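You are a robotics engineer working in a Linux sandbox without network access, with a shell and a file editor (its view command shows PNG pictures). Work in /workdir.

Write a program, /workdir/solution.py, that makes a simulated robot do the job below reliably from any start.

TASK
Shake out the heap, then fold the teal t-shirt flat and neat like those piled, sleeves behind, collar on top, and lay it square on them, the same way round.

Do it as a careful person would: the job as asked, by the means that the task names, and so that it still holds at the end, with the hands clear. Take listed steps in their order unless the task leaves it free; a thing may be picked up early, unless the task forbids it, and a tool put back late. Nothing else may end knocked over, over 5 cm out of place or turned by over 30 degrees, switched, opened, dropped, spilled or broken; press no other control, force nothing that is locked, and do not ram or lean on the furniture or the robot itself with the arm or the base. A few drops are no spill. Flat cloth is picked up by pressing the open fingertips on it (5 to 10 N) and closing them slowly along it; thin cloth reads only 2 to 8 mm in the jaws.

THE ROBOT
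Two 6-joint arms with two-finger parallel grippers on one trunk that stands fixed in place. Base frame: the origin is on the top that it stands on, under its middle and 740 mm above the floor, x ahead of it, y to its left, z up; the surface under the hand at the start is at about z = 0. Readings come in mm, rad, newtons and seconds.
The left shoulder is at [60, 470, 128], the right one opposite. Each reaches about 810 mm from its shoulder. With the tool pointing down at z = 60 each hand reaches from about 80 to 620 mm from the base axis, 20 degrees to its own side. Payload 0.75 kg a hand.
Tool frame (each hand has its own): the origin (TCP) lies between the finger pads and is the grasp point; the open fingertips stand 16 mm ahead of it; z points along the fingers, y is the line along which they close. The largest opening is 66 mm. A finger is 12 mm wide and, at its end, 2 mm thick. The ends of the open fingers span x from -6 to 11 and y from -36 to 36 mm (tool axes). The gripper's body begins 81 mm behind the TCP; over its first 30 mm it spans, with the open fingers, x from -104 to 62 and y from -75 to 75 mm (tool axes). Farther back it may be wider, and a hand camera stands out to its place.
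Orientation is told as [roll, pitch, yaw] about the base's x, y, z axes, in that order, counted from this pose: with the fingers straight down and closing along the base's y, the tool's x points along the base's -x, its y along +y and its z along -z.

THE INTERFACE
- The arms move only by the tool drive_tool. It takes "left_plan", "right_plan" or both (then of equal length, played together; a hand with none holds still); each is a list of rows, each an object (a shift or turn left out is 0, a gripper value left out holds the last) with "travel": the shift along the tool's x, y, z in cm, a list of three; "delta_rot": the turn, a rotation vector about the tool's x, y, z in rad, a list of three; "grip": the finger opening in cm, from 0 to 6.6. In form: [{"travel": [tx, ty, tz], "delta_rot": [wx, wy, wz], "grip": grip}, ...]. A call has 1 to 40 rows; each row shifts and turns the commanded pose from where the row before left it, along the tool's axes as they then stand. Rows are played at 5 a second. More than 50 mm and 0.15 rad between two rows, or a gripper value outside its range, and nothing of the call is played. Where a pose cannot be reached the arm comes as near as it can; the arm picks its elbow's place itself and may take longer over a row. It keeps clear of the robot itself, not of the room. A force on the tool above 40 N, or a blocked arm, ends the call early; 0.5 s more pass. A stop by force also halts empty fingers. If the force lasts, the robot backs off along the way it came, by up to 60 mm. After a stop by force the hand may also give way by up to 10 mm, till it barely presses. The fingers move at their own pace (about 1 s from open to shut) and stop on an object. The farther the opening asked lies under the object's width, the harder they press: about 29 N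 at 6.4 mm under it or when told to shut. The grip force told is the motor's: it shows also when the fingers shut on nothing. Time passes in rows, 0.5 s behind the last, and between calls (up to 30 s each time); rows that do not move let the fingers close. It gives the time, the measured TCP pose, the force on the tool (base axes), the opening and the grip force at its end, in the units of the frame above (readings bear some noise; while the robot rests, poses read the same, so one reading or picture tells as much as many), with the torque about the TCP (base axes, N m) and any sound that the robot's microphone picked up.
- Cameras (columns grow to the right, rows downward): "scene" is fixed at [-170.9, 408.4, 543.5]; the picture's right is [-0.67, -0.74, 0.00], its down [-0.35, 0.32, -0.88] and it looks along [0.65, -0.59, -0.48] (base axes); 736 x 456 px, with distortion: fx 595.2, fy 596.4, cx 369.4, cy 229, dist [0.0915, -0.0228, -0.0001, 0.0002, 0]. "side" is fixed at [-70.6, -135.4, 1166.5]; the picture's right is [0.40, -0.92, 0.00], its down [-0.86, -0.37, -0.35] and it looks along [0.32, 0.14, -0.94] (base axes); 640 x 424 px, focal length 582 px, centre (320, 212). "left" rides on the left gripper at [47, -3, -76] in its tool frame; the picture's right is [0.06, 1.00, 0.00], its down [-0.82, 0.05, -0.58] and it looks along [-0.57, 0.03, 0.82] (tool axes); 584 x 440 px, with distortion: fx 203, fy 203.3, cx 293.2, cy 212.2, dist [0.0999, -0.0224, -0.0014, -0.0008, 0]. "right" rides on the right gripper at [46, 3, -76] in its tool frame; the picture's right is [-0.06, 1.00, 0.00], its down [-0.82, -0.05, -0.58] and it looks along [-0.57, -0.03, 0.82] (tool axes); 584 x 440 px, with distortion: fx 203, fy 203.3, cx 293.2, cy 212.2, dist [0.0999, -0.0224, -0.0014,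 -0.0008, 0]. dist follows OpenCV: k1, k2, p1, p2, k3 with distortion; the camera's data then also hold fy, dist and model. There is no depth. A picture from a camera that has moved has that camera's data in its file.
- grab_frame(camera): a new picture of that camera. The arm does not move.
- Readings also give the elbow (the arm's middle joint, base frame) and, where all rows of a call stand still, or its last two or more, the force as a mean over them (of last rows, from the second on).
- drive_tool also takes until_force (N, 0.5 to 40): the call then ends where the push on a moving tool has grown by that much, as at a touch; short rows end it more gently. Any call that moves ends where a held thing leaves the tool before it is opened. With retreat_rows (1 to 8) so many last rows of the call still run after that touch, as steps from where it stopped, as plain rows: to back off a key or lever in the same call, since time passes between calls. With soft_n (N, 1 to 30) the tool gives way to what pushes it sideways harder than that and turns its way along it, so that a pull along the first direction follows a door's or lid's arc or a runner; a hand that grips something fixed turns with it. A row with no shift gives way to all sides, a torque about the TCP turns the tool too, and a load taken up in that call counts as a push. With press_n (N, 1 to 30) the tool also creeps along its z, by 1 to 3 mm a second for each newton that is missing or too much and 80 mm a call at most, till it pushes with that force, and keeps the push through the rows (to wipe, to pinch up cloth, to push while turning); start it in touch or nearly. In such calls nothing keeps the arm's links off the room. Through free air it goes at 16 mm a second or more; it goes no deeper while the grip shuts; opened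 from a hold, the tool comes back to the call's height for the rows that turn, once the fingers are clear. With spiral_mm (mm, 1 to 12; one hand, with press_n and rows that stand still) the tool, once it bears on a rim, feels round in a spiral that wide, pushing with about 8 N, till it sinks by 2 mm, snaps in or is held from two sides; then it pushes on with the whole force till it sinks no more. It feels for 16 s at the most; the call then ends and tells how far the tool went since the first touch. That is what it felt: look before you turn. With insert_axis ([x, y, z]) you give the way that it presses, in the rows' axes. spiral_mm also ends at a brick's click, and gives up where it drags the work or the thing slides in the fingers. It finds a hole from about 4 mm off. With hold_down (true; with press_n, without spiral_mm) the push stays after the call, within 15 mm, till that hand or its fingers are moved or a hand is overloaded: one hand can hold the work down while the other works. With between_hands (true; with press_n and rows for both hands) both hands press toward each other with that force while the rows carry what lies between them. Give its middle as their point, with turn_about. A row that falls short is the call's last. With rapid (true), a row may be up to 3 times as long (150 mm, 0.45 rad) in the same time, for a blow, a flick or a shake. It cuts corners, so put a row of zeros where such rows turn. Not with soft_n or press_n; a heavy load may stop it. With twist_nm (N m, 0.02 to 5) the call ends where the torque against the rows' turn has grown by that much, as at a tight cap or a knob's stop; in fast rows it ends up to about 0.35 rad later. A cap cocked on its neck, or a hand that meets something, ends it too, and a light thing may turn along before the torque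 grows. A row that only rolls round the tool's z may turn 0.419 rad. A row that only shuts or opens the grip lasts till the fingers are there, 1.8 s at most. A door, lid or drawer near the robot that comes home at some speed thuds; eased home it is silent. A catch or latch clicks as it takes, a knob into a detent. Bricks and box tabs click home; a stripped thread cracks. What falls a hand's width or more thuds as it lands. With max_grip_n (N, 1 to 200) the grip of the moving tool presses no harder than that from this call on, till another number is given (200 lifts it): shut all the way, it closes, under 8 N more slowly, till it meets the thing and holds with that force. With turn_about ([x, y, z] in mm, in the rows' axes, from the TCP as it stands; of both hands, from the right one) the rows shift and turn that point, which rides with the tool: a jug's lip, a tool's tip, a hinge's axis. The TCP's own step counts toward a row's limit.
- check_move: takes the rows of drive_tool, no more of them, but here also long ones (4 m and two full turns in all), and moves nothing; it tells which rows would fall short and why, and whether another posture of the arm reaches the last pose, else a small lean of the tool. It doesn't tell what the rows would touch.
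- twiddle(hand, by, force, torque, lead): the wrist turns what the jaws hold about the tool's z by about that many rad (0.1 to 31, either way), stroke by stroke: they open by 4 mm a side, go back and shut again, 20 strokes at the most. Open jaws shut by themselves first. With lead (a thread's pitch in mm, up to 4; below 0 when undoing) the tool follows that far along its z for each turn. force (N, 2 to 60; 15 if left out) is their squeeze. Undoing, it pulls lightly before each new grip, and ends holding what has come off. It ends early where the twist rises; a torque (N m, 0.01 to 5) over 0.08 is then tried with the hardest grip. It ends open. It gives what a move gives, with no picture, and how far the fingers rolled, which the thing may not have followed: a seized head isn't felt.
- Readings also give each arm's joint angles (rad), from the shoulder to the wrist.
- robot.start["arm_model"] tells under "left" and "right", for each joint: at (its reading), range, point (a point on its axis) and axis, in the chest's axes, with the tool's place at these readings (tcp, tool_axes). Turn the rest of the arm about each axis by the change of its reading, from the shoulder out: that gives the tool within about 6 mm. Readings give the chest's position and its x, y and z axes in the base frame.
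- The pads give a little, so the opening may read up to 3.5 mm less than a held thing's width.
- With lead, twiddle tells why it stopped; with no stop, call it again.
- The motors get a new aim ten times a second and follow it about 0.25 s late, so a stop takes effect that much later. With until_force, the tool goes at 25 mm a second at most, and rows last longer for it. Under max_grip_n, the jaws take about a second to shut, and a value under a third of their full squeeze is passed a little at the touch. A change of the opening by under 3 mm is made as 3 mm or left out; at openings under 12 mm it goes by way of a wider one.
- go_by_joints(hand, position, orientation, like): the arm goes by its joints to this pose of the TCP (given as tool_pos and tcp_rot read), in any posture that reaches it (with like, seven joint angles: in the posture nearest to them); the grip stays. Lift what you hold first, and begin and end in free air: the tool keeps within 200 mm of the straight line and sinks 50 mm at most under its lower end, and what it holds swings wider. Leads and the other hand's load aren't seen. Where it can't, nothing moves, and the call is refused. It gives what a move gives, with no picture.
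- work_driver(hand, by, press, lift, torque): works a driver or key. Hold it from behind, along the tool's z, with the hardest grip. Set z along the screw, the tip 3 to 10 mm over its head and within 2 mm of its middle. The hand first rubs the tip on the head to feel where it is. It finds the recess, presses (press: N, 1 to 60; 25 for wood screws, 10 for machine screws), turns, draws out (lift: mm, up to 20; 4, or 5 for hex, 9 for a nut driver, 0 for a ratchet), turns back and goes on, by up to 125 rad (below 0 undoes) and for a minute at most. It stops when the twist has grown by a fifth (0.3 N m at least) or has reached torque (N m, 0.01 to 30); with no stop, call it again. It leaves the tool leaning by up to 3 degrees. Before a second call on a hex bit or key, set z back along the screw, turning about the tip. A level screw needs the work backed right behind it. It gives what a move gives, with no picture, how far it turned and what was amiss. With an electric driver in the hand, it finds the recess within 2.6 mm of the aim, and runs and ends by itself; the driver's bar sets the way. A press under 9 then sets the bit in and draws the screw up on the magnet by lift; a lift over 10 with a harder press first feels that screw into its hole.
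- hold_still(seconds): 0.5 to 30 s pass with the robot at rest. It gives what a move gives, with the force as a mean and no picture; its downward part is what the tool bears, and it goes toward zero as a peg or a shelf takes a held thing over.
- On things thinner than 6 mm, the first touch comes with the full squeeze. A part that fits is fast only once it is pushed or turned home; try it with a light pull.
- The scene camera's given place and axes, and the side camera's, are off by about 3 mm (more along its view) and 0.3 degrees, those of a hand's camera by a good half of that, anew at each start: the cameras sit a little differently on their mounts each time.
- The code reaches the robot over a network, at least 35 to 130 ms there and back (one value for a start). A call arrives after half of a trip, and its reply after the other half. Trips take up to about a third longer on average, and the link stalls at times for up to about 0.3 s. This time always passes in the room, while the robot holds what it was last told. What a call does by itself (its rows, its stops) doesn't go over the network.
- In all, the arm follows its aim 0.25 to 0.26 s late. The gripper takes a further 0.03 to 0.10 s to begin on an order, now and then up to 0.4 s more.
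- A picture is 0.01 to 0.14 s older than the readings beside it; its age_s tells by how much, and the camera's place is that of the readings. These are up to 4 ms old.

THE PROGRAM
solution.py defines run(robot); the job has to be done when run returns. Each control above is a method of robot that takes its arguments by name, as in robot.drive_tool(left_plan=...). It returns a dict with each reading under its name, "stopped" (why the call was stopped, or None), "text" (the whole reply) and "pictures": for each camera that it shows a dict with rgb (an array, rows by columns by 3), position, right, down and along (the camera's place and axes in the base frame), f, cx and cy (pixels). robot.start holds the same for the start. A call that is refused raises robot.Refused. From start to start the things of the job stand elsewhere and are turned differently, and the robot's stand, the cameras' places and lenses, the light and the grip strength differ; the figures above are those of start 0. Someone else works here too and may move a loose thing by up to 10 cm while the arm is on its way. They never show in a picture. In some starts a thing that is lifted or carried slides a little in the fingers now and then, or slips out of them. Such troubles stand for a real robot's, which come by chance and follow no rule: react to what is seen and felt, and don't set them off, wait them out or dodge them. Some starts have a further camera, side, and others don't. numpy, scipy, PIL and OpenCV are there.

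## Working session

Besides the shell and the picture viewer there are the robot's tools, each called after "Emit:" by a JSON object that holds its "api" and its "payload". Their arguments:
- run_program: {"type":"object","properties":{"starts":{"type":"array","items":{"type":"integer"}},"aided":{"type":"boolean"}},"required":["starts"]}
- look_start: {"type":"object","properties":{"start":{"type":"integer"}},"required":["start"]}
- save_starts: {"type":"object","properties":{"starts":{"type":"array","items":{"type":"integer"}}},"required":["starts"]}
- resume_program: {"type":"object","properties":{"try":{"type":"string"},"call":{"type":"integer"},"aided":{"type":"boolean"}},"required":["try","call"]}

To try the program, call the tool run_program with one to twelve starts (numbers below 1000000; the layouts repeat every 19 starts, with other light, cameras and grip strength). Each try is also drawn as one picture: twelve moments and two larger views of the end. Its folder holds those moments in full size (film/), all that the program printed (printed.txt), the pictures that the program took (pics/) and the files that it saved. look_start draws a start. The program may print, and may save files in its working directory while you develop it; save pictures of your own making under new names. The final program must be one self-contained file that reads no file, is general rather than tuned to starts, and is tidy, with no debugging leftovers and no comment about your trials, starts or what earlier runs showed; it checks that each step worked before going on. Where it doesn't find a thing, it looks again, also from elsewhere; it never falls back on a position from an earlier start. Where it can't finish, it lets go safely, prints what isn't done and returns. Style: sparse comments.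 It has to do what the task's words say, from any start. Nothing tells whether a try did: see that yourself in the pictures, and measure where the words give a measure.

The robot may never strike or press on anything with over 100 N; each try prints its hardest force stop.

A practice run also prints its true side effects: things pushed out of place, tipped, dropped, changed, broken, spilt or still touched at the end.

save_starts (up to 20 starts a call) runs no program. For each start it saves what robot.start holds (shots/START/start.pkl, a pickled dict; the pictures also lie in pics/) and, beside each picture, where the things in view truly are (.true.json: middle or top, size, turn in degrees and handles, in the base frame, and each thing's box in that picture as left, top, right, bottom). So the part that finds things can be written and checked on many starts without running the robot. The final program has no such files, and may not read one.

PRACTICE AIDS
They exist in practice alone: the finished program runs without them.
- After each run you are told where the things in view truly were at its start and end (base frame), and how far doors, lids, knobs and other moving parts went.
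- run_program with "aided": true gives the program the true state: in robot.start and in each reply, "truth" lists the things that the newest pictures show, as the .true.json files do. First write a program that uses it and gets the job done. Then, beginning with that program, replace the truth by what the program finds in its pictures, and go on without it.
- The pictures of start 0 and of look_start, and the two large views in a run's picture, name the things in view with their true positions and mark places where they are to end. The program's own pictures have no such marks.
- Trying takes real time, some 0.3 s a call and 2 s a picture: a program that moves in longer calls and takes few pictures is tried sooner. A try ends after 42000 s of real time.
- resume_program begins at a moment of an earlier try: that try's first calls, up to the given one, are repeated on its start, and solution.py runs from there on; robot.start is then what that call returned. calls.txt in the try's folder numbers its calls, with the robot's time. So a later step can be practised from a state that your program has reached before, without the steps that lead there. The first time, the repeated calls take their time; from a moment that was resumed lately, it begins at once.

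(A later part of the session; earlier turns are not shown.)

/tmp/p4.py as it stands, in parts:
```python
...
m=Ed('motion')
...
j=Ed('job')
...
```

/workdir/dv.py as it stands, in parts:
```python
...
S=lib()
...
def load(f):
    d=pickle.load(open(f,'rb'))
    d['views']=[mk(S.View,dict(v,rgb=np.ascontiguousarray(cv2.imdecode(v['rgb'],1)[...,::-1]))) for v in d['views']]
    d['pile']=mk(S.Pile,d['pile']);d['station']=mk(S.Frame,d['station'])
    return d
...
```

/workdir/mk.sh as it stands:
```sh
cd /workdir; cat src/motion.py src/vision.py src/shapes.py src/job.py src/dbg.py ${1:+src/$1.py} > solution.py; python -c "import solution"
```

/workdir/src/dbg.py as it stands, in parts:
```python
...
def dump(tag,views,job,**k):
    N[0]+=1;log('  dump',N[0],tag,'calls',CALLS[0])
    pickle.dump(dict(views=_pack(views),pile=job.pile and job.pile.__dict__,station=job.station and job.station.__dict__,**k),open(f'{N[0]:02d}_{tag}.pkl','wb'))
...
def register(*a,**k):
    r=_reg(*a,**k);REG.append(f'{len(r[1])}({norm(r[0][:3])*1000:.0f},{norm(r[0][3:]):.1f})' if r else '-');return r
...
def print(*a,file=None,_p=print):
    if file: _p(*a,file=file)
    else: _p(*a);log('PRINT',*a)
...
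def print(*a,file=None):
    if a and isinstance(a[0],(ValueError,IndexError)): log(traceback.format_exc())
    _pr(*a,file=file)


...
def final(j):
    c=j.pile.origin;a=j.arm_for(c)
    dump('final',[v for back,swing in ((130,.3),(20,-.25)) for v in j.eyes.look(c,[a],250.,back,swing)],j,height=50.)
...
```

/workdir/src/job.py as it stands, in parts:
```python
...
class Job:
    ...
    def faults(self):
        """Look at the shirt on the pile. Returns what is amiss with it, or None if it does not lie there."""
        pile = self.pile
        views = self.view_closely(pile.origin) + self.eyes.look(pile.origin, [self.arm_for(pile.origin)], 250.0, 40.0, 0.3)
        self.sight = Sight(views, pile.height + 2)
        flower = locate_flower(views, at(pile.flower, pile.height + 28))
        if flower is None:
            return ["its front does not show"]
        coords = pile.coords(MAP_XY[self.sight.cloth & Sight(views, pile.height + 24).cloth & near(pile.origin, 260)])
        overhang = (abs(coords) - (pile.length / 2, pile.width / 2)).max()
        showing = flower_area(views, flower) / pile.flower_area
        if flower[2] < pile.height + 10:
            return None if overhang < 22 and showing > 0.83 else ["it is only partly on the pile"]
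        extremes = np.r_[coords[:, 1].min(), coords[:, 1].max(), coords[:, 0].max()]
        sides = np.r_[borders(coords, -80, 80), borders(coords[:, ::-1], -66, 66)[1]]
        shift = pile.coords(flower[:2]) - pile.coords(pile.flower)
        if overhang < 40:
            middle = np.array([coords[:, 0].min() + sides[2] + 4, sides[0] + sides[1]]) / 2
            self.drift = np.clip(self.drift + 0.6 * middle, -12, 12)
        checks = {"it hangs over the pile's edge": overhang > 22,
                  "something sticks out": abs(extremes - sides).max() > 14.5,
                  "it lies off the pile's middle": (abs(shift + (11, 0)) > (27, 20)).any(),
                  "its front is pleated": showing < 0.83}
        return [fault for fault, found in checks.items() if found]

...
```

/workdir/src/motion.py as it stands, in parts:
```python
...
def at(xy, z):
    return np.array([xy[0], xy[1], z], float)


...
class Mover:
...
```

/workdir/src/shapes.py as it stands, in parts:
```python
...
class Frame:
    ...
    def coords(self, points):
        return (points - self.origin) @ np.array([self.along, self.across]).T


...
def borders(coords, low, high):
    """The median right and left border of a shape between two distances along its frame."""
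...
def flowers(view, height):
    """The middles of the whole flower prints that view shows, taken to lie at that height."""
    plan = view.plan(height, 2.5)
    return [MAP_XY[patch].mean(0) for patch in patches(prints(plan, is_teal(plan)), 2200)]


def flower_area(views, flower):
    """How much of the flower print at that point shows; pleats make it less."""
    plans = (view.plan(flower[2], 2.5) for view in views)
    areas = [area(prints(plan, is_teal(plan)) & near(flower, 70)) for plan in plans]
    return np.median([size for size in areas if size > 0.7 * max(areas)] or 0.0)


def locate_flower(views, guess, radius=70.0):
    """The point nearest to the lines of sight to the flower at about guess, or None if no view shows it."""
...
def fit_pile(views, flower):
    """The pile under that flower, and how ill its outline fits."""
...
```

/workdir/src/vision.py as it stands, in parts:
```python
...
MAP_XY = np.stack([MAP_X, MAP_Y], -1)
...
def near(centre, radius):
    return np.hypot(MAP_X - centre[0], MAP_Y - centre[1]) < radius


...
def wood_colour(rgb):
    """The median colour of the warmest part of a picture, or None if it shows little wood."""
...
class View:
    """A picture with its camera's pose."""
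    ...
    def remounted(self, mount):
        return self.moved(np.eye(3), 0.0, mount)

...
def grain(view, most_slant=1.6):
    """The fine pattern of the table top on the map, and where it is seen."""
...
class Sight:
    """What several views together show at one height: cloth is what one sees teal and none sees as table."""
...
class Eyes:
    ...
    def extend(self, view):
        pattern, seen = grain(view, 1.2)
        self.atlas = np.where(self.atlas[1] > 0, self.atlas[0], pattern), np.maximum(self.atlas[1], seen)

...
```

```bash
cd /workdir; python - <<'E'
import cv2,glob,numpy as np
rows=[]
for s in (175,186,189):
    fs=sorted(glob.glob(f'runs/048_start{s}/pics/*.png'));hand=[f for f in fs if 'left' in f or 'right' in f][-3:]
    rows.append(np.hstack([cv2.resize(cv2.imread(f)[0:330,110:470],None,fx=1.4,fy=1.4,interpolation=cv2.INTER_CUBIC) for f in hand]))
cv2.imwrite('v/a.png',np.vstack(rows))
E
ls runs/048_start189/pics | grep png | tr '\n' ' ' | cut -c1-400; echo; ls runs/048_start189/pics | grep png | tail -36 | tr '\n' ' '; cat dv.py | head -30
```

```text
000_left.png 000_right.png 000_scene.png 000_side.png 002_side.png 003_scene.png 005_left.png 006_right.png 009_left.png 010_right.png 012_left.png 013_right.png 015_left.png 016_right.png 019_left.png 020_right.png 022_left.png 023_right.png 026_left.png 027_right.png 029_left.png 030_right.png 034_left.png 035_side.png 037_left.png 038_side.png 043_left.png 044_right.png 045_side.png 047_left.pn

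379_left.png 380_right.png 381_side.png 385_left.png 386_right.png 387_side.png 389_right.png 390_side.png 398_left.png 399_right.png 400_side.png 402_left.png 403_right.png 404_side.png 409_left.png 410_right.png 411_side.png 416_left.png 417_right.png 418_side.png 420_left.png 421_side.png 423_left.png 424_side.png 426_left.png 427_right.png 428_side.png 433_left.png 434_right.png 435_side.png 441_left.png 442_side.png 444_left.png 445_side.png 447_left.png 448_side.png """dump viewer helpers"""
import pickle,glob,sys,os,importlib.util
import numpy as np,cv2
def lib():
    src=''.join(open(f'/workdir/src/{n}.py').read() for n in ('motion','vision','shapes','job'))
    import types
    m=types.ModuleType('S');exec(compile(src,'S','exec'),m.__dict__);return m
S=lib()
def mk(cls,d):
    if not d: return None
    o=object.__new__(cls);o.__dict__.update(d);return o
def load(f):
    d=pickle.load(open(f,'rb'))
    d['views']=[mk(S.View,dict(v,rgb=np.ascontiguousarray(cv2.imdecode(v['rgb'],1)[...,::-1]))) for v in d['views']]
    d['pile']=mk(S.Pile,d['pile']);d['station']=mk(S.Frame,d['station'])
    return d
def mosaic(views,h,slant=1.3):
    acc=np.zeros(S.MAP_X.shape+(3,));w=np.zeros(S.MAP_X.shape)
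    for v in views:
        p=v.plan(h,slant).astype(float)
        k=(p.max(-1)>0)*(0.02+(S.is_teal(p)|v.is_wood(p))*1.0)*(v.focal[0]/v.position[2])**2
        acc+=p*k[...,None];w+=k
    return (acc/np.maximum(w,1e-9)[...,None]).astype(np.uint8)
class Canvas:
    def __init__(s,img,box=(-150,650,-480,480),z=1.0):
        s.z=z;(u0,v0),(u1,v1)=S.cells([(box[1],box[3]),(box[0],box[2])]).astype(int)
        u0,v0=max(u0,0),max(v0,0);s.o=np.array([u0,v0])
        s.im=cv2.resize(np.ascontiguousarray(img[v0:v1,u0:u1]),None,fx=z,fy=z,interpolation=cv2.INTER_CUBIC);s.sl=(slice(v0,v1),slice(u0,u1))
    def px(s,p): return np.round((S.cells(np.asarray(p)[...,:2])-s.o+.5)*s.z-.5).astype(np.int32)
    def line(s,p,c,closed=True): cv2.polylines(s.im,[s.px(p)],closed,c,1)
```

View /workdir/v/a.png

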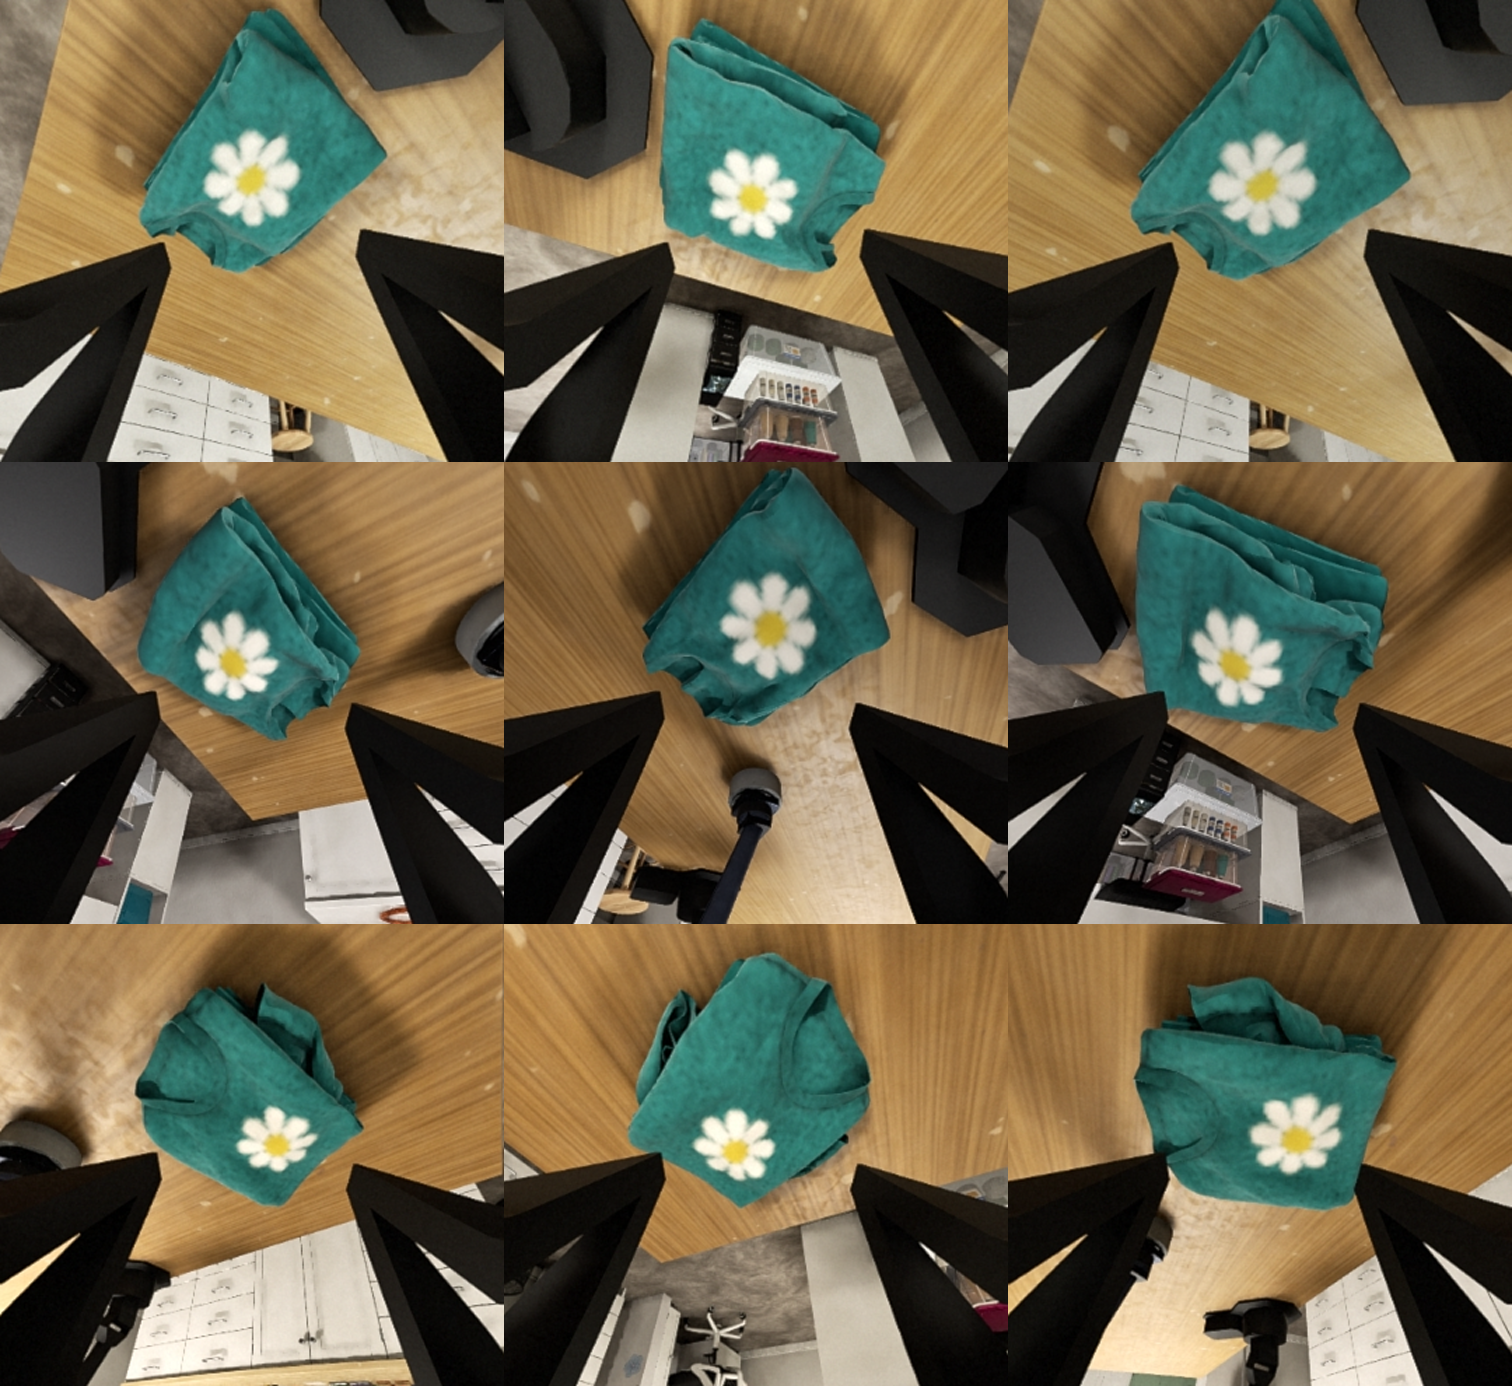

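```bash
cd /workdir; cat > rp48.py <<'E'
"""rebuild the review views of a tidy run"""
from dv import *
import json
from multiprocessing import Pool
def one(s):
    r=f'runs/048_start{s}';fs=sorted(glob.glob(r+'/pics/*.png'));casts={}
    def view(f):
        p=dict(json.load(open(f[:-4]+'.json')),rgb=cv2.imread(f)[...,::-1]);c=casts.setdefault(f.split('_')[-1],[]);w=S.wood_colour(p['rgb'])
        if w is not None: c.append(w)
        return S.View(p,S.WOOD/np.median(c or [S.WOOD],axis=0))
    e=object.__new__(S.Eyes);e.atlas=S.grain(view(r+'/pics/002_side.png'),2.5)
    def reg(f):
        v=view(f)
        if 'side' in f or 'scene' in f: return v
        x=S.register(e.atlas,v,(22,8,4),(0.08,20.))
        if not x: return None
        v=v.remounted(x[0]);x=S.register(e.atlas,v,(8,4),(0.01,3.))
        if x: v=v.remounted(x[0])
        e.extend(v);return v
    early=[v for v in map(reg,fs[6:28]) if v]
    last=[reg(f) for f in fs[-6:]];print(s,[v is not None for v in last],flush=True);last=[v for v in last if v]
    g=S.locate_flower(last,S.at(S.flowers(last[0],60.)[0],60.))
    fl=S.locate_flower(early[-4:],S.at(g[:2],42.));pile,c=S.fit_pile(early[-4:],fl)
    print(s,pile.origin,np.degrees(pile.angle),pile.length,pile.width,pile.height,c)
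    pickle.dump(dict(views=[dict(v.__dict__,rgb=cv2.imencode('.png',v.rgb[...,::-1])[1]) for v in last],pile=pile.__dict__,station=None),open(f'v/fin_{s}.pkl','wb'))
def safe(s):
    try: one(s)
    except Exception as x: print(s,'failed',repr(x))
Pool(2).map(safe,[189,186,175,191],1)
E
time OMP_NUM_THREADS=1 timeout 120 python rp48.py
cat > low.py <<'E'
from dv import *
from multiprocessing import Pool
def one(f):
    d=load(f);p=d['pile'];vs=d['views'];m={h:S.Sight(vs,p.height+h).cloth&S.near(p.origin,260) for h in (-14,2,24)}
    o=f[-26:]
    try:
        for k in (m[2]&m[24],m[2],m[-14]&m[2],m[-14]):
            c=p.coords(S.MAP_XY[k]);b=S.borders(c,-80,80);ex=np.array([c[:,1].min(),c[:,1].max()])
            o+=' | bump %3.0f over %3.0f w %3.0f'%(abs(ex-b).max(),abs(ex).max()-p.width/2,np.ptp(ex)-p.width)
        fl=S.locate_flower(vs,S.at(p.flower,p.height+28));o+=' z%.0f a%.2f'%(fl[2]-p.height,S.flower_area(vs,fl)/getattr(p,'flower_area',6150))
    except Exception as x: o+=' -'
    return o
print(*Pool(2).map(one,sorted(glob.glob('v/fin_*.pkl'))+sorted(glob.glob('runs/04[45]_*/*final.pkl'))),sep='\n')
E
time OMP_NUM_THREADS=1 timeout 100 python low.py
```

```text
189 [True, True, True, True, True, True]
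186 [True, True, True, True, True, True]
186 [-126.55728808  262.09673514] 68.01786960336806 226.63504282366927 183.12866409791445 41.99999999995406 4.863381125768915
191 [True, True, True, True, True, True]
189 [302.74789026 150.04134055] -21.495698324004096 222.1681397695378 189.18576553662712 34.935023600270725 5.990480415907824
175 [True, True, True, True, True, True]
191 [519.5054745  134.34435749] -45.371479171283454 227.19763894486925 197.69232814493597 34.46851909389681 10.340055407292118
175 [ 296.14779195 -479.38268698] 175.74845076372145 227.79107163551723 187.4443271812994 37.175259551822144 6.00364145894783
v/fin_175.pkl | bump   6 over  -2 w -11 | bump   3 over   1 w  -0 | bump   3 over   1 w  -2 | bump   3 over   1 w  -1 z36 a0.93
v/fin_186.pkl | bump   6 over   1 w  -5 | bump  17 over  22 w  25 | bump  17 over  22 w  23 | bump  28 over  34 w  36 z36 a0.98
v/fin_189.pkl | bump   8 over  21 w  39 | bump  11 over  32 w  57 | bump   9 over  29 w  54 | bump   9 over  29 w  54 z34 a0.94
v/fin_191.pkl | bump  22 over   9 w   3 | bump  12 over  17 w  18 | bump  11 over  16 w  15 | bump   3 over  16 w  17 z22 a1.00
/044_start103/15_final.pkl | bump  10 over  18 w  17 | bump  10 over  25 w  34 | bump  13 over  23 w  32 | bump  11 over  23 w  35 z34 a0.85
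/044_start107/19_final.pkl | bump   4 over  -1 w  -4 | bump   4 over   5 w   5 | bump   3 over   3 w   2 | bump   3 over   3 w   4 z35 a0.94
/044_start109/34_final.pkl | bump   4 over   1 w -11 | bump   3 over   1 w  -0 | bump   3 over   0 w  -2 | bump   3 over   3 w   3 z38 a0.82
/044_start133/16_final.pkl | bump   8 over   7 w  11 | bump   5 over  12 w  19 | bump   6 over   9 w  13 | bump   6 over   9 w  13 z28 a0.82
/044_start133/18_final.pkl | bump  30 over  36 w  45 | bump  51 over  57 w  69 | bump  56 over  57 w  67 | bump  68 over  69 w  80 z9 a0.40
/044_start133/20_final.pkl | bump  30 over  37 w  46 | bump  50 over  57 w  71 | bump  55 over  57 w  68 | bump  67 over  69 w  80 z9 a0.40
/044_start133/22_final.pkl | bump  30 over  36 w  45 | bump  51 over  57 w  71 | bump  56 over  57 w  68 | bump  68 over  69 w  81 z9 a0.40
/044_start133/24_final.pkl | bump  30 over  35 w  44 | bump  51 over  56 w  70 | bump  55 over  56 w  68 | bump  68 over  69 w  80 z8 a0.41
/044_start133/26_final.pkl | bump  29 over  36 w  45 | bump  50 over  57 w  70 | bump  54 over  57 w  68 | bump  67 over  69 w  80 z9 a0.40
/044_start133/28_final.pkl | bump  30 over  36 w  45 | bump  51 over  57 w  70 | bump  55 over  57 w  68 | bump  68 over  69 w  81 z8 a0.40
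/044_start133/30_final.pkl | bump  31 over  37 w  47 | bump  50 over  56 w  70 | bump  54 over  56 w  68 | bump  67 over  69 w  81 z10 a0.40
/044_start133/32_final.pkl | bump  30 over  36 w  45 | bump  51 over  57 w  71 | bump  56 over  57 w  68 | bump  69 over  69 w  81 z10 a0.40
/044_start133/34_final.pkl | bump  30 over  36 w  44 | bump  51 over  57 w  70 | bump  56 over  57 w  68 | bump  68 over  69 w  81 z9 a0.40
/044_start133/36_final.pkl | bump  29 over  36 w  45 | bump  50 over  57 w  70 | bump  55 over  57 w  68 | bump  68 over  69 w  81 z9 a0.40
/044_start133/38_final.pkl | bump  31 over  36 w  45 | bump  51 over  57 w  70 | bump  57 over  57 w  68 | bump  69 over  69 w  81 z8 a0.40
/044_start133/40_final.pkl | bump  30 over  36 w  45 | bump  51 over  57 w  70 | bump  57 over  57 w  68 | bump  69 over  69 w  81 z9 a0.40
/044_start133/42_final.pkl | bump  29 over  35 w  44 | bump  51 over  56 w  70 | bump  55 over  56 w  68 | bump  68 over  69 w  81 z8 a0.41
/044_start133/44_final.pkl | bump  30 over  36 w  46 | bump  50 over  56 w  70 | bump  55 over  56 w  68 | bump  68 over  69 w  81 z9 a0.40
/044_start133/46_final.pkl | bump  30 over  35 w  45 | bump  51 over  56 w  70 | bump  57 over  56 w  68 | bump  69 over  69 w  81 z9 a0.40
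/044_start136/18_final.pkl | bump   9 over  10 w  11 | bump   8 over  14 w  20 | bump   8 over  14 w  15 | bump   6 over  15 w  15 z29 a0.99
/044_start137/19_final.pkl | bump  10 over   0 w   0 | bump   3 over   3 w   6 | bump   3 over   3 w   5 | bump   3 over   3 w   6 z35 a0.86
/044_start138/35_final.pkl | bump  15 over  10 w  11 | bump   8 over  11 w  18 | bump   8 over  10 w  17 | bump   7 over  11 w  21 z37 a0.98
/044_start140/19_final.pkl | bump  10 over  13 w  19 | bump  13 over  17 w  24 | bump  13 over  15 w  18 | bump  13 over  15 w  18 z30 a0.87
/044_start140/41_final.pkl | bump   4 over  -4 w  -9 | bump   4 over   7 w   7 | bump   2 over   3 w   4 | bump   4 over   3 w   5 z32 a0.84
/044_start153/19_final.pkl | bump  11 over  13 w  18 | bump   8 over  18 w  24 | bump   7 over  17 w  19 | bump   6 over  17 w  19 z33 a0.92
/044_start153/36_final.pkl | bump  11 over  17 w  23 | bump   8 over  26 w  33 | bump   8 over  26 w  29 | bump   6 over  26 w  29 z30 a0.96
/044_start153/55_final.pkl | bump  13 over  21 w  27 | bump  14 over  30 w  40 | bump  13 over  29 w  37 | bump  12 over  29 w  45 z26 a0.90
/044_start155/18_final.pkl | bump   7 over  14 w  17 | bump   3 over  15 w  23 | bump   4 over  15 w  19 | bump   2 over  15 w  20 z31 a0.82
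/044_start155/40_final.pkl | bump   9 over  10 w   5 | bump   6 over  13 w  16 | bump   6 over  13 w  16 | bump   4 over  14 w  18 z36 a0.92
s/044_start91/22_final.pkl | bump   5 over   4 w  -0 | bump   2 over   5 w   7 | bump   2 over   3 w   4 | bump   2 over   3 w   5 z38 a0.91
/045_start143/19_final.pkl | bump   8 over   1 w   1 | bump   6 over  12 w  12 | bump   5 over  11 w  11 | bump   3 over  12 w  13 z37 a0.91
/045_start146/18_final.pkl | bump   7 over  17 w  16 | bump  12 over  25 w  31 | bump  12 over  24 w  30 | bump  12 over  24 w  37 z35 a0.96
/045_start147/32_final.pkl | bump   7 over   4 w   5 | bump   3 over   5 w   7 | bump   5 over   3 w   6 | bump   5 over   3 w   6 z35 a0.85
/045_start149/17_final.pkl | bump   6 over   8 w   5 | bump   6 over   8 w  12 | bump   6 over   4 w   6 | bump   6 over   4 w   6 z38 a1.00
/045_start150/17_final.pkl | bump  12 over  20 w  23 | bump  13 over  20 w  36 | bump  12 over  16 w  30 | bump  12 over  16 w  30 z31 a0.94
/045_start150/36_final.pkl | bump   5 over   5 w   1 | bump   4 over   8 w  13 | bump   4 over   5 w   7 | bump   4 over   5 w   7 z35 a0.85
/045_start152/15_final.pkl | bump   6 over   7 w  15 | bump  10 over  12 w  20 | bump   8 over   8 w  14 | bump   8 over   8 w  14 z33 a0.76
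/045_start152/32_final.pkl | bump   8 over  12 w   4 | bump   9 over  13 w  10 | bump   9 over  10 w   3 | bump   9 over  11 w   3 z45 a0.76
/045_start152/54_final.pkl | bump   5 over   3 w  -3 | bump   6 over   5 w   3 | bump   5 over   3 w  -5 | bump   5 over   3 w  -5 z39 a0.85
/045_start154/16_final.pkl | bump   9 over  24 w   7 | bump   8 over  29 w  24 | bump   5 over  26 w  21 | bump   5 over  26 w  28 z33 a0.92
/045_start154/40_final.pkl | bump   4 over   7 w   0 | bump   2 over   7 w  10 | bump   2 over   3 w   5 | bump   2 over   3 w   5 z32 a0.95
/045_start157/20_final.pkl | bump  10 over   3 w  -0 | bump  10 over   7 w   9 | bump   8 over   5 w   6 | bump   4 over   5 w   6 z43 a0.98
/045_start158/16_final.pkl | bump   5 over   5 w   6 | bump   5 over  10 w  16 | bump   3 over   6 w  10 | bump   3 over   6 w  10 z35 a0.94
/045_start159/19_final.pkl | bump   8 over   4 w   1 | bump   5 over   4 w   8 | bump   4 over   2 w   4 | bump   4 over   3 w   5 z37 a0.74
/045_start159/48_final.pkl | bump  12 over   4 w   1 | bump   2 over   5 w   5 | bump   2 over   2 w   3 | bump   2 over   2 w   4 z36 a0.88
/045_start172/15_final.pkl | bump   7 over  12 w  16 | bump   3 over  15 w  21 | bump   4 over  14 w  17 | bump   3 over  14 w  17 z28 a0.96
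/045_start174/25_final.pkl | bump   5 over  16 w  15 | bump   5 over  26 w  38 | bump   5 over  26 w  35 | bump   5 over  29 w  37 z29 a1.00
real	0m36.792s
user	1m8.024s
sys	0m2.830s

real	1m10.397s
user	2m0.292s
sys	0m10.533s
```

```bash
cd /workdir; python - <<'E'
s=open('src/job.py').read()
old="""                  "something sticks out":"""
new="""                  "it is wider than the pile": extremes[1] - extremes[0] > pile.width + 24,
                  "something sticks out":"""
assert s.count(old)==1
open('src/job.py','w').write(s.replace(old,new))
E
cat src/motion.py src/vision.py src/shapes.py src/job.py > solution.py; cp solution.py old/final.py; diff old/tidy_048.py solution.py
cat > fk8.py <<'E'
from dv import *
import types
from multiprocessing import Pool
def one(f):
    d=load(f);j=object.__new__(S.Job);j.pile=d['pile'];j.drift=np.zeros(2);j.arm_for=lambda *a:None
    j.view_closely=lambda c:d['views'];j.eyes=types.SimpleNamespace(look=lambda *a:[])
    return f,j.faults()
print(*Pool(2).map(one,['v/fin_189.pkl','v/fin_175.pkl','runs/045_start149/17_final.pkl','runs/045_start172/15_final.pkl']),sep='\n')
E
timeout 60 python fk8.py
cat >> solution.py <<'E'


import time
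_T0, _call = time.time(), Mover.call
def _timed(self, *a, **k):
    if time.time() - _T0 > 5050:
        raise TimeoutError("practice time is up")
    return _call(self, *a, **k)
Mover.call = _timed
E
python -c "import solution as s; print(s.ROUNDS, s.LAST_RESTART)"
```

```text
968,969c968,969
< ROUNDS = 19
< LAST_RESTART = 11
---
> ROUNDS = 40
> LAST_RESTART = 25
1798a1799
>                   "it is wider than the pile": extremes[1] - extremes[0] > pile.width + 24,
('v/fin_189.pkl', ['it is wider than the pile'])
('v/fin_175.pkl', [])
('runs/045_start149/17_final.pkl', [])
('runs/045_start172/15_final.pkl', [])
40 25
```

Emit:
{"api": "run_program", "payload": {"starts": [193,194,195,196,197,198,199,200,201,202]}}

```text
start 193: the program crashed; ended at 329 s after 219 calls; force stops 0; side effects: daisy tee is still touched; picture: runs/049_start193/film.png
truly, at the start (base frame, mm): teal t-shirt middle [241.0, -95.0, 32.0], its own corners (two of the hem, then the upper outer ends) [[298.0, -150.0, 1.0], [243.0, -103.0, 1.0], [279.0, 8.0, 1.0], [222.0, -188.0, 1.0]], the middle of its top edge [200.0, -19.0, 5.0], 21% lying open; folded teal t-shirt middle [423.0, 89.0, 31.0], turned 20.0 degrees; folded teal t-shirt middle [418.0, 81.0, 10.0], turned 18.0 degrees
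truly, at the end (base frame, mm): teal t-shirt middle [372.0, 127.0, 271.0], its own corners (two of the hem, then the upper outer ends) [[346.0, 142.0, 359.0], [331.0, 204.0, 182.0], [392.0, 115.0, 308.0], [378.0, 173.0, 305.0]], the middle of its top edge [352.0, 182.0, 336.0], 12% lying open; folded teal t-shirt middle [423.0, 89.0, 31.0], turned 20.0 degrees; folded teal t-shirt middle [418.0, 81.0, 10.0], turned 18.0 degrees
The shirt on the pile is not neat: it hangs over the pile's edge; it is wider than the pile; something sticks out
Traceback (most recent call last):
  File "solution.py", line 1930, in run
    if job.advance():
       ~~~~~~~~~~~^^
  File "solution.py", line 1904, in advance
    return self.fold_and_review(frame)
           ~~~~~~~~~~~~~~~~~~~~^^^^^^^
  File "solution.py", line 1874, in fold_and_review
    return self.review()
           ~~~~~~~~~~~^^
  File "solution.py", line 1885, in review
    self.take_off()
    ~~~~~~~~~~~~~^^
  File "solution.py", line 1821, in take_off
    self.lay_from(arm)
    ~~~~~~~~~~~~~^^^^^
  File "solution.py", line 1405, in lay_from
    self.go({arm: [dict(tip=at(arm.tip, max(arm.tip[2], 250)))]})
    ~~~~~~~^^^^^^^^^^^^^^^^^^^^^^^^^^^^^^^^^^^^^^^^^^^^^^^^^^^^^^
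  File "solution.py", line 367, in go
    self.call(self.robot.drive_tool, **options,
    ~~~~~~~~~^^^^^^^^^^^^^^^^^^^^^^^^^^^^^^^^^^
  File "solution.py", line 1944, in _timed
    raise TimeoutError("practice time is up")
TimeoutError: practice time is up

start 194: the program crashed; ended at 367 s after 241 calls; force stops 0; side effects: daisy tee is still touched; picture: runs/049_start194/film.png
truly, at the start (base frame, mm): teal t-shirt middle [249.0, -155.0, 32.0], its own corners (two of the hem, then the upper outer ends) [[174.0, -127.0, 1.0], [244.0, -149.0, 1.0], [254.0, -265.0, 1.0], [229.0, -62.0, 1.0]], the middle of its top edge [316.0, -209.0, 5.0], 20% lying open; folded teal t-shirt middle [301.0, -481.0, 31.0], turned -92.0 degrees; folded teal t-shirt middle [300.0, -481.0, 10.0], turned -95.0 degrees
truly, at the end (base frame, mm): teal t-shirt middle [290.0, -477.0, 58.0], its own corners (two of the hem, then the upper outer ends) [[367.0, -423.0, 46.0], [357.0, -511.0, 59.0], [303.0, -438.0, 69.0], [314.0, -509.0, 67.0]], the middle of its top edge [411.0, -501.0, 43.0], 23% lying open; folded teal t-shirt middle [301.0, -481.0, 31.0], turned -92.0 degrees; folded teal t-shirt middle [300.0, -481.0, 10.0], turned -95.0 degrees
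Traceback (most recent call last):
  File "solution.py", line 1930, in run
    if job.advance():
       ~~~~~~~~~~~^^
  File "solution.py", line 1904, in advance
    return self.fold_and_review(frame)
           ~~~~~~~~~~~~~~~~~~~~^^^^^^^
  File "solution.py", line 1870, in fold_and_review
    self.insist(lambda: self.stack(packet, both))
    ~~~~~~~~~~~^^^^^^^^^^^^^^^^^^^^^^^^^^^^^^^^^^
  File "solution.py", line 1851, in insist
    return step()
  File "solution.py", line 1870, in <lambda>
    self.insist(lambda: self.stack(packet, both))
                        ~~~~~~~~~~^^^^^^^^^^^^^^
  File "solution.py", line 1776, in stack
    self.stack_with_one(packet)
    ~~~~~~~~~~~~~~~~~~~^^^^^^^^
  File "solution.py", line 1752, in stack_with_one
    self.release({arm: aim.along}, 30)
    ~~~~~~~~~~~~^^^^^^^^^^^^^^^^^^^^^^
  File "solution.py", line 1267, in release
    self.go({arm: [dict(grip=28)] + path for arm, path in self.eased(paths).items()})
    ~~~~~~~^^^^^^^^^^^^^^^^^^^^^^^^^^^^^^^^^^^^^^^^^^^^^^^^^^^^^^^^^^^^^^^^^^^^^^^^^^
  File "solution.py", line 367, in go
    self.call(self.robot.drive_tool, **options,
    ~~~~~~~~~^^^^^^^^^^^^^^^^^^^^^^^^^^^^^^^^^^
  File "solution.py", line 1944, in _timed
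    raise TimeoutError("practice time is up")
TimeoutError: practice time is up

start 195: the program crashed; ended at 338 s after 215 calls; force stops 0; side effects: daisy tee is still touched; picture: runs/049_start195/film.png
truly, at the start (base frame, mm): teal t-shirt middle [288.0, -16.0, 32.0], its own corners (two of the hem, then the upper outer ends) [[359.0, 21.0, 1.0], [296.0, -16.0, 1.0], [203.0, 54.0, 1.0], [369.0, -64.0, 1.0]], the middle of its top edge [202.0, -29.0, 5.0], 21% lying open; folded teal t-shirt middle [273.0, 273.0, 31.0], turned 104.0 degrees; folded teal t-shirt middle [274.0, 264.0, 10.0], turned 102.0 degrees
truly, at the end (base frame, mm): teal t-shirt middle [273.0, -58.0, 323.0], its own corners (two of the hem, then the upper outer ends) [[274.0, -124.0, 257.0], [233.0, -176.0, 273.0], [280.0, 26.0, 238.0], [251.0, -5.0, 221.0]], the middle of its top edge [287.0, 87.0, 435.0], 16% lying open
The shirt on the pile is not neat: it hangs over the pile's edge; it is wider than the pile; it lies off the pile's middle
Traceback (most recent call last):
  File "solution.py", line 1930, in run
    if job.advance():
       ~~~~~~~~~~~^^
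  File "solution.py", line 1915, in advance
    self.spread(lie if self.spreads % 5 else None)
    ~~~~~~~~~~~^^^^^^^^^^^^^^^^^^^^^^^^^^^^^^^^^^^
  File "solution.py", line 1380, in spread
    middle, half = self.shake_out(self.take_pair(grasps), (150, 175, 190, 203, 214), 440)
                   ~~~~~~~~~~~~~~^^^^^^^^^^^^^^^^^^^^^^^^^^^^^^^^^^^^^^^^^^^^^^^^^^^^^^^^
  File "solution.py", line 1328, in shake_out
    self.carry(self.abreast(middle, half, [(0, height)]), speed=120)
    ~~~~~~~~~~^^^^^^^^^^^^^^^^^^^^^^^^^^^^^^^^^^^^^^^^^^^^^^^^^^^^^^
  File "solution.py", line 1178, in carry
    self.go(self.eased(paths), **options)
    ~~~~~~~^^^^^^^^^^^^^^^^^^^^^^^^^^^^^^
  File "solution.py", line 367, in go
    self.call(self.robot.drive_tool, **options,
    ~~~~~~~~~^^^^^^^^^^^^^^^^^^^^^^^^^^^^^^^^^^
  File "solution.py", line 1944, in _timed
    raise TimeoutError("practice time is up")
TimeoutError: practice time is up

start 196: the program ran to its end; ended at 320 s after 197 calls; force stops 0; side effects: none; picture: runs/049_start196/film.png
truly, at the start (base frame, mm): teal t-shirt middle [168.0, -85.0, 32.0], its own corners (two of the hem, then the upper outer ends) [[228.0, -137.0, 1.0], [171.0, -93.0, 1.0], [201.0, 20.0, 1.0], [154.0, -179.0, 1.0]], the middle of its top edge [124.0, -11.0, 5.0], 21% lying open; folded teal t-shirt middle [308.0, 139.0, 31.0], turned 28.0 degrees; folded teal t-shirt middle [306.0, 134.0, 10.0], turned 25.0 degrees
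truly, at the end (base frame, mm): teal t-shirt middle [301.0, 124.0, 57.0], its own corners (two of the hem, then the upper outer ends) [[225.0, 180.0, 44.0], [347.0, 241.0, 58.0], [252.0, 99.0, 65.0], [273.0, 147.0, 53.0]], the middle of its top edge [255.0, 233.0, 44.0], 29% lying open; folded teal t-shirt middle [308.0, 139.0, 31.0], turned 28.0 degrees; folded teal t-shirt middle [306.0, 134.0, 10.0], turned 25.0 degrees

start 197: the program crashed; ended at 311 s after 204 calls; force stops 0; side effects: daisy tee is still touched; picture: runs/049_start197/film.png
truly, at the start (base frame, mm): teal t-shirt middle [239.0, -13.0, 32.0], its own corners (two of the hem, then the upper outer ends) [[305.0, -57.0, 1.0], [242.0, -21.0, 1.0], [258.0, 95.0, 1.0], [237.0, -108.0, 1.0]], the middle of its top edge [185.0, 55.0, 5.0], 21% lying open; folded teal t-shirt middle [485.0, 282.0, 31.0], turned 42.0 degrees; folded teal t-shirt middle [486.0, 281.0, 10.0], turned 40.0 degrees
truly, at the end (base frame, mm): teal t-shirt middle [493.0, 270.0, 55.0], its own corners (two of the hem, then the upper outer ends) [[424.0, 288.0, 42.0], [492.0, 351.0, 46.0], [444.0, 269.0, 61.0], [508.0, 338.0, 52.0]], the middle of its top edge [428.0, 380.0, 55.0], 25% lying open; folded teal t-shirt middle [492.0, 277.0, 31.0], turned 42.0 degrees; folded teal t-shirt middle [493.0, 276.0, 10.0], turned 39.0 degrees
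The shirt on the pile is not neat: its front is pleated
Traceback (most recent call last):
  File "solution.py", line 1930, in run
    if job.advance():
       ~~~~~~~~~~~^^
  File "solution.py", line 1904, in advance
    return self.fold_and_review(frame)
           ~~~~~~~~~~~~~~~~~~~~^^^^^^^
  File "solution.py", line 1874, in fold_and_review
    return self.review()
           ~~~~~~~~~~~^^
  File "solution.py", line 1885, in review
    self.take_off()
    ~~~~~~~~~~~~~^^
  File "solution.py", line 1820, in take_off
    self.carry({arm: [dict(tip=at(spot, 380))]})
    ~~~~~~~~~~^^^^^^^^^^^^^^^^^^^^^^^^^^^^^^^^^^
  File "solution.py", line 1178, in carry
    self.go(self.eased(paths), **options)
    ~~~~~~~^^^^^^^^^^^^^^^^^^^^^^^^^^^^^^
  File "solution.py", line 367, in go
    self.call(self.robot.drive_tool, **options,
    ~~~~~~~~~^^^^^^^^^^^^^^^^^^^^^^^^^^^^^^^^^^
  File "solution.py", line 1944, in _timed
    raise TimeoutError("practice time is up")
TimeoutError: practice time is up

start 198: the program crashed; ended at 335 s after 226 calls; force stops 0; side effects: daisy tee is still touched; picture: runs/049_start198/film.png
truly, at the start (base frame, mm): teal t-shirt middle [275.0, -76.0, 32.0], its own corners (two of the hem, then the upper outer ends) [[323.0, -139.0, 1.0], [276.0, -84.0, 1.0], [328.0, 20.0, 1.0], [242.0, -165.0, 1.0]], the middle of its top edge [246.0, 6.0, 5.0], 21% lying open; folded teal t-shirt middle [493.0, 155.0, 31.0], turned 79.0 degrees; folded teal t-shirt middle [498.0, 152.0, 10.0], turned 76.0 degrees
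truly, at the end (base frame, mm): teal t-shirt middle [144.0, -48.0, 13.0], its own corners (two of the hem, then the upper outer ends) [[24.0, -214.0, 2.0], [160.0, -226.0, 1.0], [266.0, 62.0, 6.0], [215.0, -88.0, 8.0]], the middle of its top edge [165.0, 139.0, 13.0], 41% lying open; folded teal t-shirt middle [493.0, 155.0, 31.0], turned 79.0 degrees; folded teal t-shirt middle [498.0, 152.0, 10.0], turned 76.0 degrees
The shirt on the pile is not neat: it hangs over the pile's edge; it is wider than the pile; it lies off the pile's middle
Traceback (most recent call last):
  File "solution.py", line 1930, in run
    if job.advance():
       ~~~~~~~~~~~^^
  File "solution.py", line 1915, in advance
    self.spread(lie if self.spreads % 5 else None)
    ~~~~~~~~~~~^^^^^^^^^^^^^^^^^^^^^^^^^^^^^^^^^^^
  File "solution.py", line 1380, in spread
    middle, half = self.shake_out(self.take_pair(grasps), (150, 175, 190, 203, 214), 440)
                                  ~~~~~~~~~~~~~~^^^^^^^^
  File "solution.py", line 1279, in take_pair
    self.pinch(grasps)
    ~~~~~~~~~~^^^^^^^^
  File "solution.py", line 1224, in pinch
    self.go({arm: [dict(plans[arm], tip=at(arm.tip, self.floor_at(arm.tip[:2]) + 60))] for arm in empty})
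    ~~~~~~~^^^^^^^^^^^^^^^^^^^^^^^^^^^^^^^^^^^^^^^^^^^^^^^^^^^^^^^^^^^^^^^^^^^^^^^^^^^^^^^^^^^^^^^^^^^^^^
  File "solution.py", line 367, in go
    self.call(self.robot.drive_tool, **options,
    ~~~~~~~~~^^^^^^^^^^^^^^^^^^^^^^^^^^^^^^^^^^
  File "solution.py", line 1944, in _timed
    raise TimeoutError("practice time is up")
TimeoutError: practice time is up

start 199: the program crashed; ended at 349 s after 209 calls; force stops 0; side effects: daisy tee is still touched; picture: runs/049_start199/film.png
truly, at the start (base frame, mm): teal t-shirt middle [280.0, 44.0, 32.0], its own corners (two of the hem, then the upper outer ends) [[307.0, 118.0, 1.0], [286.0, 49.0, 1.0], [170.0, 37.0, 1.0], [372.0, 64.0, 1.0]], the middle of its top edge [226.0, -24.0, 5.0], 20% lying open; folded teal t-shirt middle [50.0, 224.0, 31.0], turned 145.0 degrees; folded teal t-shirt middle [57.0, 218.0, 10.0], turned 143.0 degrees
truly, at the end (base frame, mm): teal t-shirt middle [53.0, 235.0, 61.0], its own corners (two of the hem, then the upper outer ends) [[13.0, 172.0, 47.0], [-9.0, 220.0, 57.0], [14.0, 260.0, 68.0], [44.0, 180.0, 56.0]], the middle of its top edge [-63.0, 201.0, 50.0], 23% lying open; folded teal t-shirt middle [50.0, 224.0, 31.0], turned 145.0 degrees; folded teal t-shirt middle [57.0, 218.0, 10.0], turned 143.0 degrees
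Traceback (most recent call last):
  File "solution.py", line 1930, in run
    if job.advance():
       ~~~~~~~~~~~^^
  File "solution.py", line 1904, in advance
    return self.fold_and_review(frame)
           ~~~~~~~~~~~~~~~~~~~~^^^^^^^
  File "solution.py", line 1870, in fold_and_review
    self.insist(lambda: self.stack(packet, both))
    ~~~~~~~~~~~^^^^^^^^^^^^^^^^^^^^^^^^^^^^^^^^^^
  File "solution.py", line 1851, in insist
    return step()
  File "solution.py", line 1870, in <lambda>
    self.insist(lambda: self.stack(packet, both))
                        ~~~~~~~~~~^^^^^^^^^^^^^^
  File "solution.py", line 1776, in stack
    self.stack_with_one(packet)
    ~~~~~~~~~~~~~~~~~~~^^^^^^^^
  File "solution.py", line 1752, in stack_with_one
    self.release({arm: aim.along}, 30)
    ~~~~~~~~~~~~^^^^^^^^^^^^^^^^^^^^^^
  File "solution.py", line 1267, in release
    self.go({arm: [dict(grip=28)] + path for arm, path in self.eased(paths).items()})
    ~~~~~~~^^^^^^^^^^^^^^^^^^^^^^^^^^^^^^^^^^^^^^^^^^^^^^^^^^^^^^^^^^^^^^^^^^^^^^^^^^
  File "solution.py", line 367, in go
    self.call(self.robot.drive_tool, **options,
    ~~~~~~~~~^^^^^^^^^^^^^^^^^^^^^^^^^^^^^^^^^^
  File "solution.py", line 1944, in _timed
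    raise TimeoutError("practice time is up")
TimeoutError: practice time is up

start 200: the program ran to its end; ended at 317 s after 208 calls; force stops 0; side effects: none; picture: runs/049_start200/film.png
truly, at the start (base frame, mm): teal t-shirt middle [248.0, 14.0, 32.0], its own corners (two of the hem, then the upper outer ends) [[325.0, -2.0, 1.0], [253.0, 8.0, 1.0], [225.0, 122.0, 1.0], [282.0, -74.0, 1.0]], the middle of its top edge [172.0, 57.0, 5.0], 20% lying open; folded teal t-shirt middle [359.0, 337.0, 31.0], turned 98.0 degrees; folded teal t-shirt middle [359.0, 329.0, 10.0], turned 95.0 degrees
truly, at the end (base frame, mm): teal t-shirt middle [381.0, 341.0, 57.0], its own corners (two of the hem, then the upper outer ends) [[313.0, 322.0, 45.0], [306.0, 392.0, 47.0], [370.0, 300.0, 71.0], [352.0, 296.0, 57.0]], the middle of its top edge [261.0, 354.0, 43.0], 25% lying open; folded teal t-shirt middle [365.0, 338.0, 31.0], turned 97.0 degrees; folded teal t-shirt middle [365.0, 330.0, 10.0], turned 95.0 degrees

start 201: the program crashed; ended at 354 s after 224 calls; force stops 0; side effects: daisy tee is still touched; picture: runs/049_start201/film.png
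truly, at the start (base frame, mm): teal t-shirt middle [275.0, 33.0, 32.0], its own corners (two of the hem, then the upper outer ends) [[353.0, 46.0, 1.0], [282.0, 30.0, 1.0], [216.0, 127.0, 1.0], [337.0, -38.0, 1.0]], the middle of its top edge [189.0, 48.0, 5.0], 20% lying open; folded teal t-shirt middle [368.0, 384.0, 31.0], turned 110.0 degrees; folded teal t-shirt middle [370.0, 380.0, 10.0], turned 108.0 degrees
truly, at the end (base frame, mm): teal t-shirt middle [270.0, -12.0, 23.0], its own corners (two of the hem, then the upper outer ends) [[312.0, -185.0, 10.0], [289.0, -176.0, 1.0], [240.0, -54.0, 9.0], [220.0, -22.0, 32.0]], the middle of its top edge [226.0, 122.0, 4.0], 26% lying open; folded teal t-shirt middle [377.0, 386.0, 31.0], turned 110.0 degrees; folded teal t-shirt middle [379.0, 382.0, 10.0], turned 107.0 degrees
The shirt on the pile is not neat: its front is pleated
Traceback (most recent call last):
  File "solution.py", line 1930, in run
    if job.advance():
       ~~~~~~~~~~~^^
  File "solution.py", line 1915, in advance
    self.spread(lie if self.spreads % 5 else None)
    ~~~~~~~~~~~^^^^^^^^^^^^^^^^^^^^^^^^^^^^^^^^^^^
  File "solution.py", line 1380, in spread
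    middle, half = self.shake_out(self.take_pair(grasps), (150, 175, 190, 203, 214), 440)
                   ~~~~~~~~~~~~~~^^^^^^^^^^^^^^^^^^^^^^^^^^^^^^^^^^^^^^^^^^^^^^^^^^^^^^^^
  File "solution.py", line 1325, in shake_out
    self.carry(chain(lift, self.swing_to(bar, held, middle, min(halves[0], max(held, 125)), (220, height), True)))
    ~~~~~~~~~~^^^^^^^^^^^^^^^^^^^^^^^^^^^^^^^^^^^^^^^^^^^^^^^^^^^^^^^^^^^^^^^^^^^^^^^^^^^^^^^^^^^^^^^^^^^^^^^^^^^^
  File "solution.py", line 1178, in carry
    self.go(self.eased(paths), **options)
    ~~~~~~~^^^^^^^^^^^^^^^^^^^^^^^^^^^^^^
  File "solution.py", line 367, in go
    self.call(self.robot.drive_tool, **options,
    ~~~~~~~~~^^^^^^^^^^^^^^^^^^^^^^^^^^^^^^^^^^
  File "solution.py", line 1944, in _timed
    raise TimeoutError("practice time is up")
TimeoutError: practice time is up

start 202: the program ran to its end; ended at 285 s after 200 calls; force stops 0; side effects: none; picture: runs/049_start202/film.png
truly, at the start (base frame, mm): teal t-shirt middle [279.0, -36.0, 32.0], its own corners (two of the hem, then the upper outer ends) [[350.0, 0.0, 1.0], [287.0, -36.0, 1.0], [194.0, 35.0, 1.0], [360.0, -84.0, 1.0]], the middle of its top edge [193.0, -49.0, 5.0], 21% lying open; folded teal t-shirt middle [249.0, 295.0, 31.0], turned 73.0 degrees; folded teal t-shirt middle [251.0, 291.0, 10.0], turned 70.0 degrees
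truly, at the end (base frame, mm): teal t-shirt middle [248.0, 286.0, 57.0], its own corners (two of the hem, then the upper outer ends) [[152.0, 261.0, 44.0], [208.0, 348.0, 53.0], [201.0, 242.0, 67.0], [201.0, 295.0, 59.0]], the middle of its top edge [120.0, 304.0, 33.0], 29% lying open; folded teal t-shirt middle [250.0, 295.0, 31.0], turned 73.0 degrees; folded teal t-shirt middle [251.0, 291.0, 10.0], turned 70.0 degrees
```

```bash
cd /workdir; cp old/final.py solution.py; python -c "import solution as s; print(s.ROUNDS, s.LAST_RESTART)"; tail -4 solution.py; grep -c "time\.time" solution.py
```

```text
40 25
            attempt(job.recover)
    else:
        print("Not done: the shirt does not lie neatly folded on the pile.")
    attempt(lambda: job.rest(job.arms))
0
```

```bash
cd /workdir; cmp solution.py old/final.py && echo clean; python - <<'E'
import cv2,glob,numpy as np
o=[]
for s,c,p,t in((196,(255,233),(308,139),28),(200,(261,354),(365,338),97),(202,(120,304),(250,295),73)):
    t=np.radians(t);r=np.array([np.cos(t),np.sin(t)]);d=np.subtract(c,p);print(s,'collar along/across',round(d@[-r[1],r[0]]),round(d@r))
    h=[f for f in sorted(glob.glob(f'runs/049_start{s}/pics/*.png')) if 'left' in f or 'right' in f][-2:]
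    o.append(np.vstack([cv2.resize(cv2.imread(f)[0:330,110:470],None,fx=1.3,fy=1.3) for f in h]))
cv2.imwrite('v/a.png',np.hstack(o))
E
```

```text
clean
196 collar along/across 108 -3
200 collar along/across 101 29
202 collar along/across 127 -29
```

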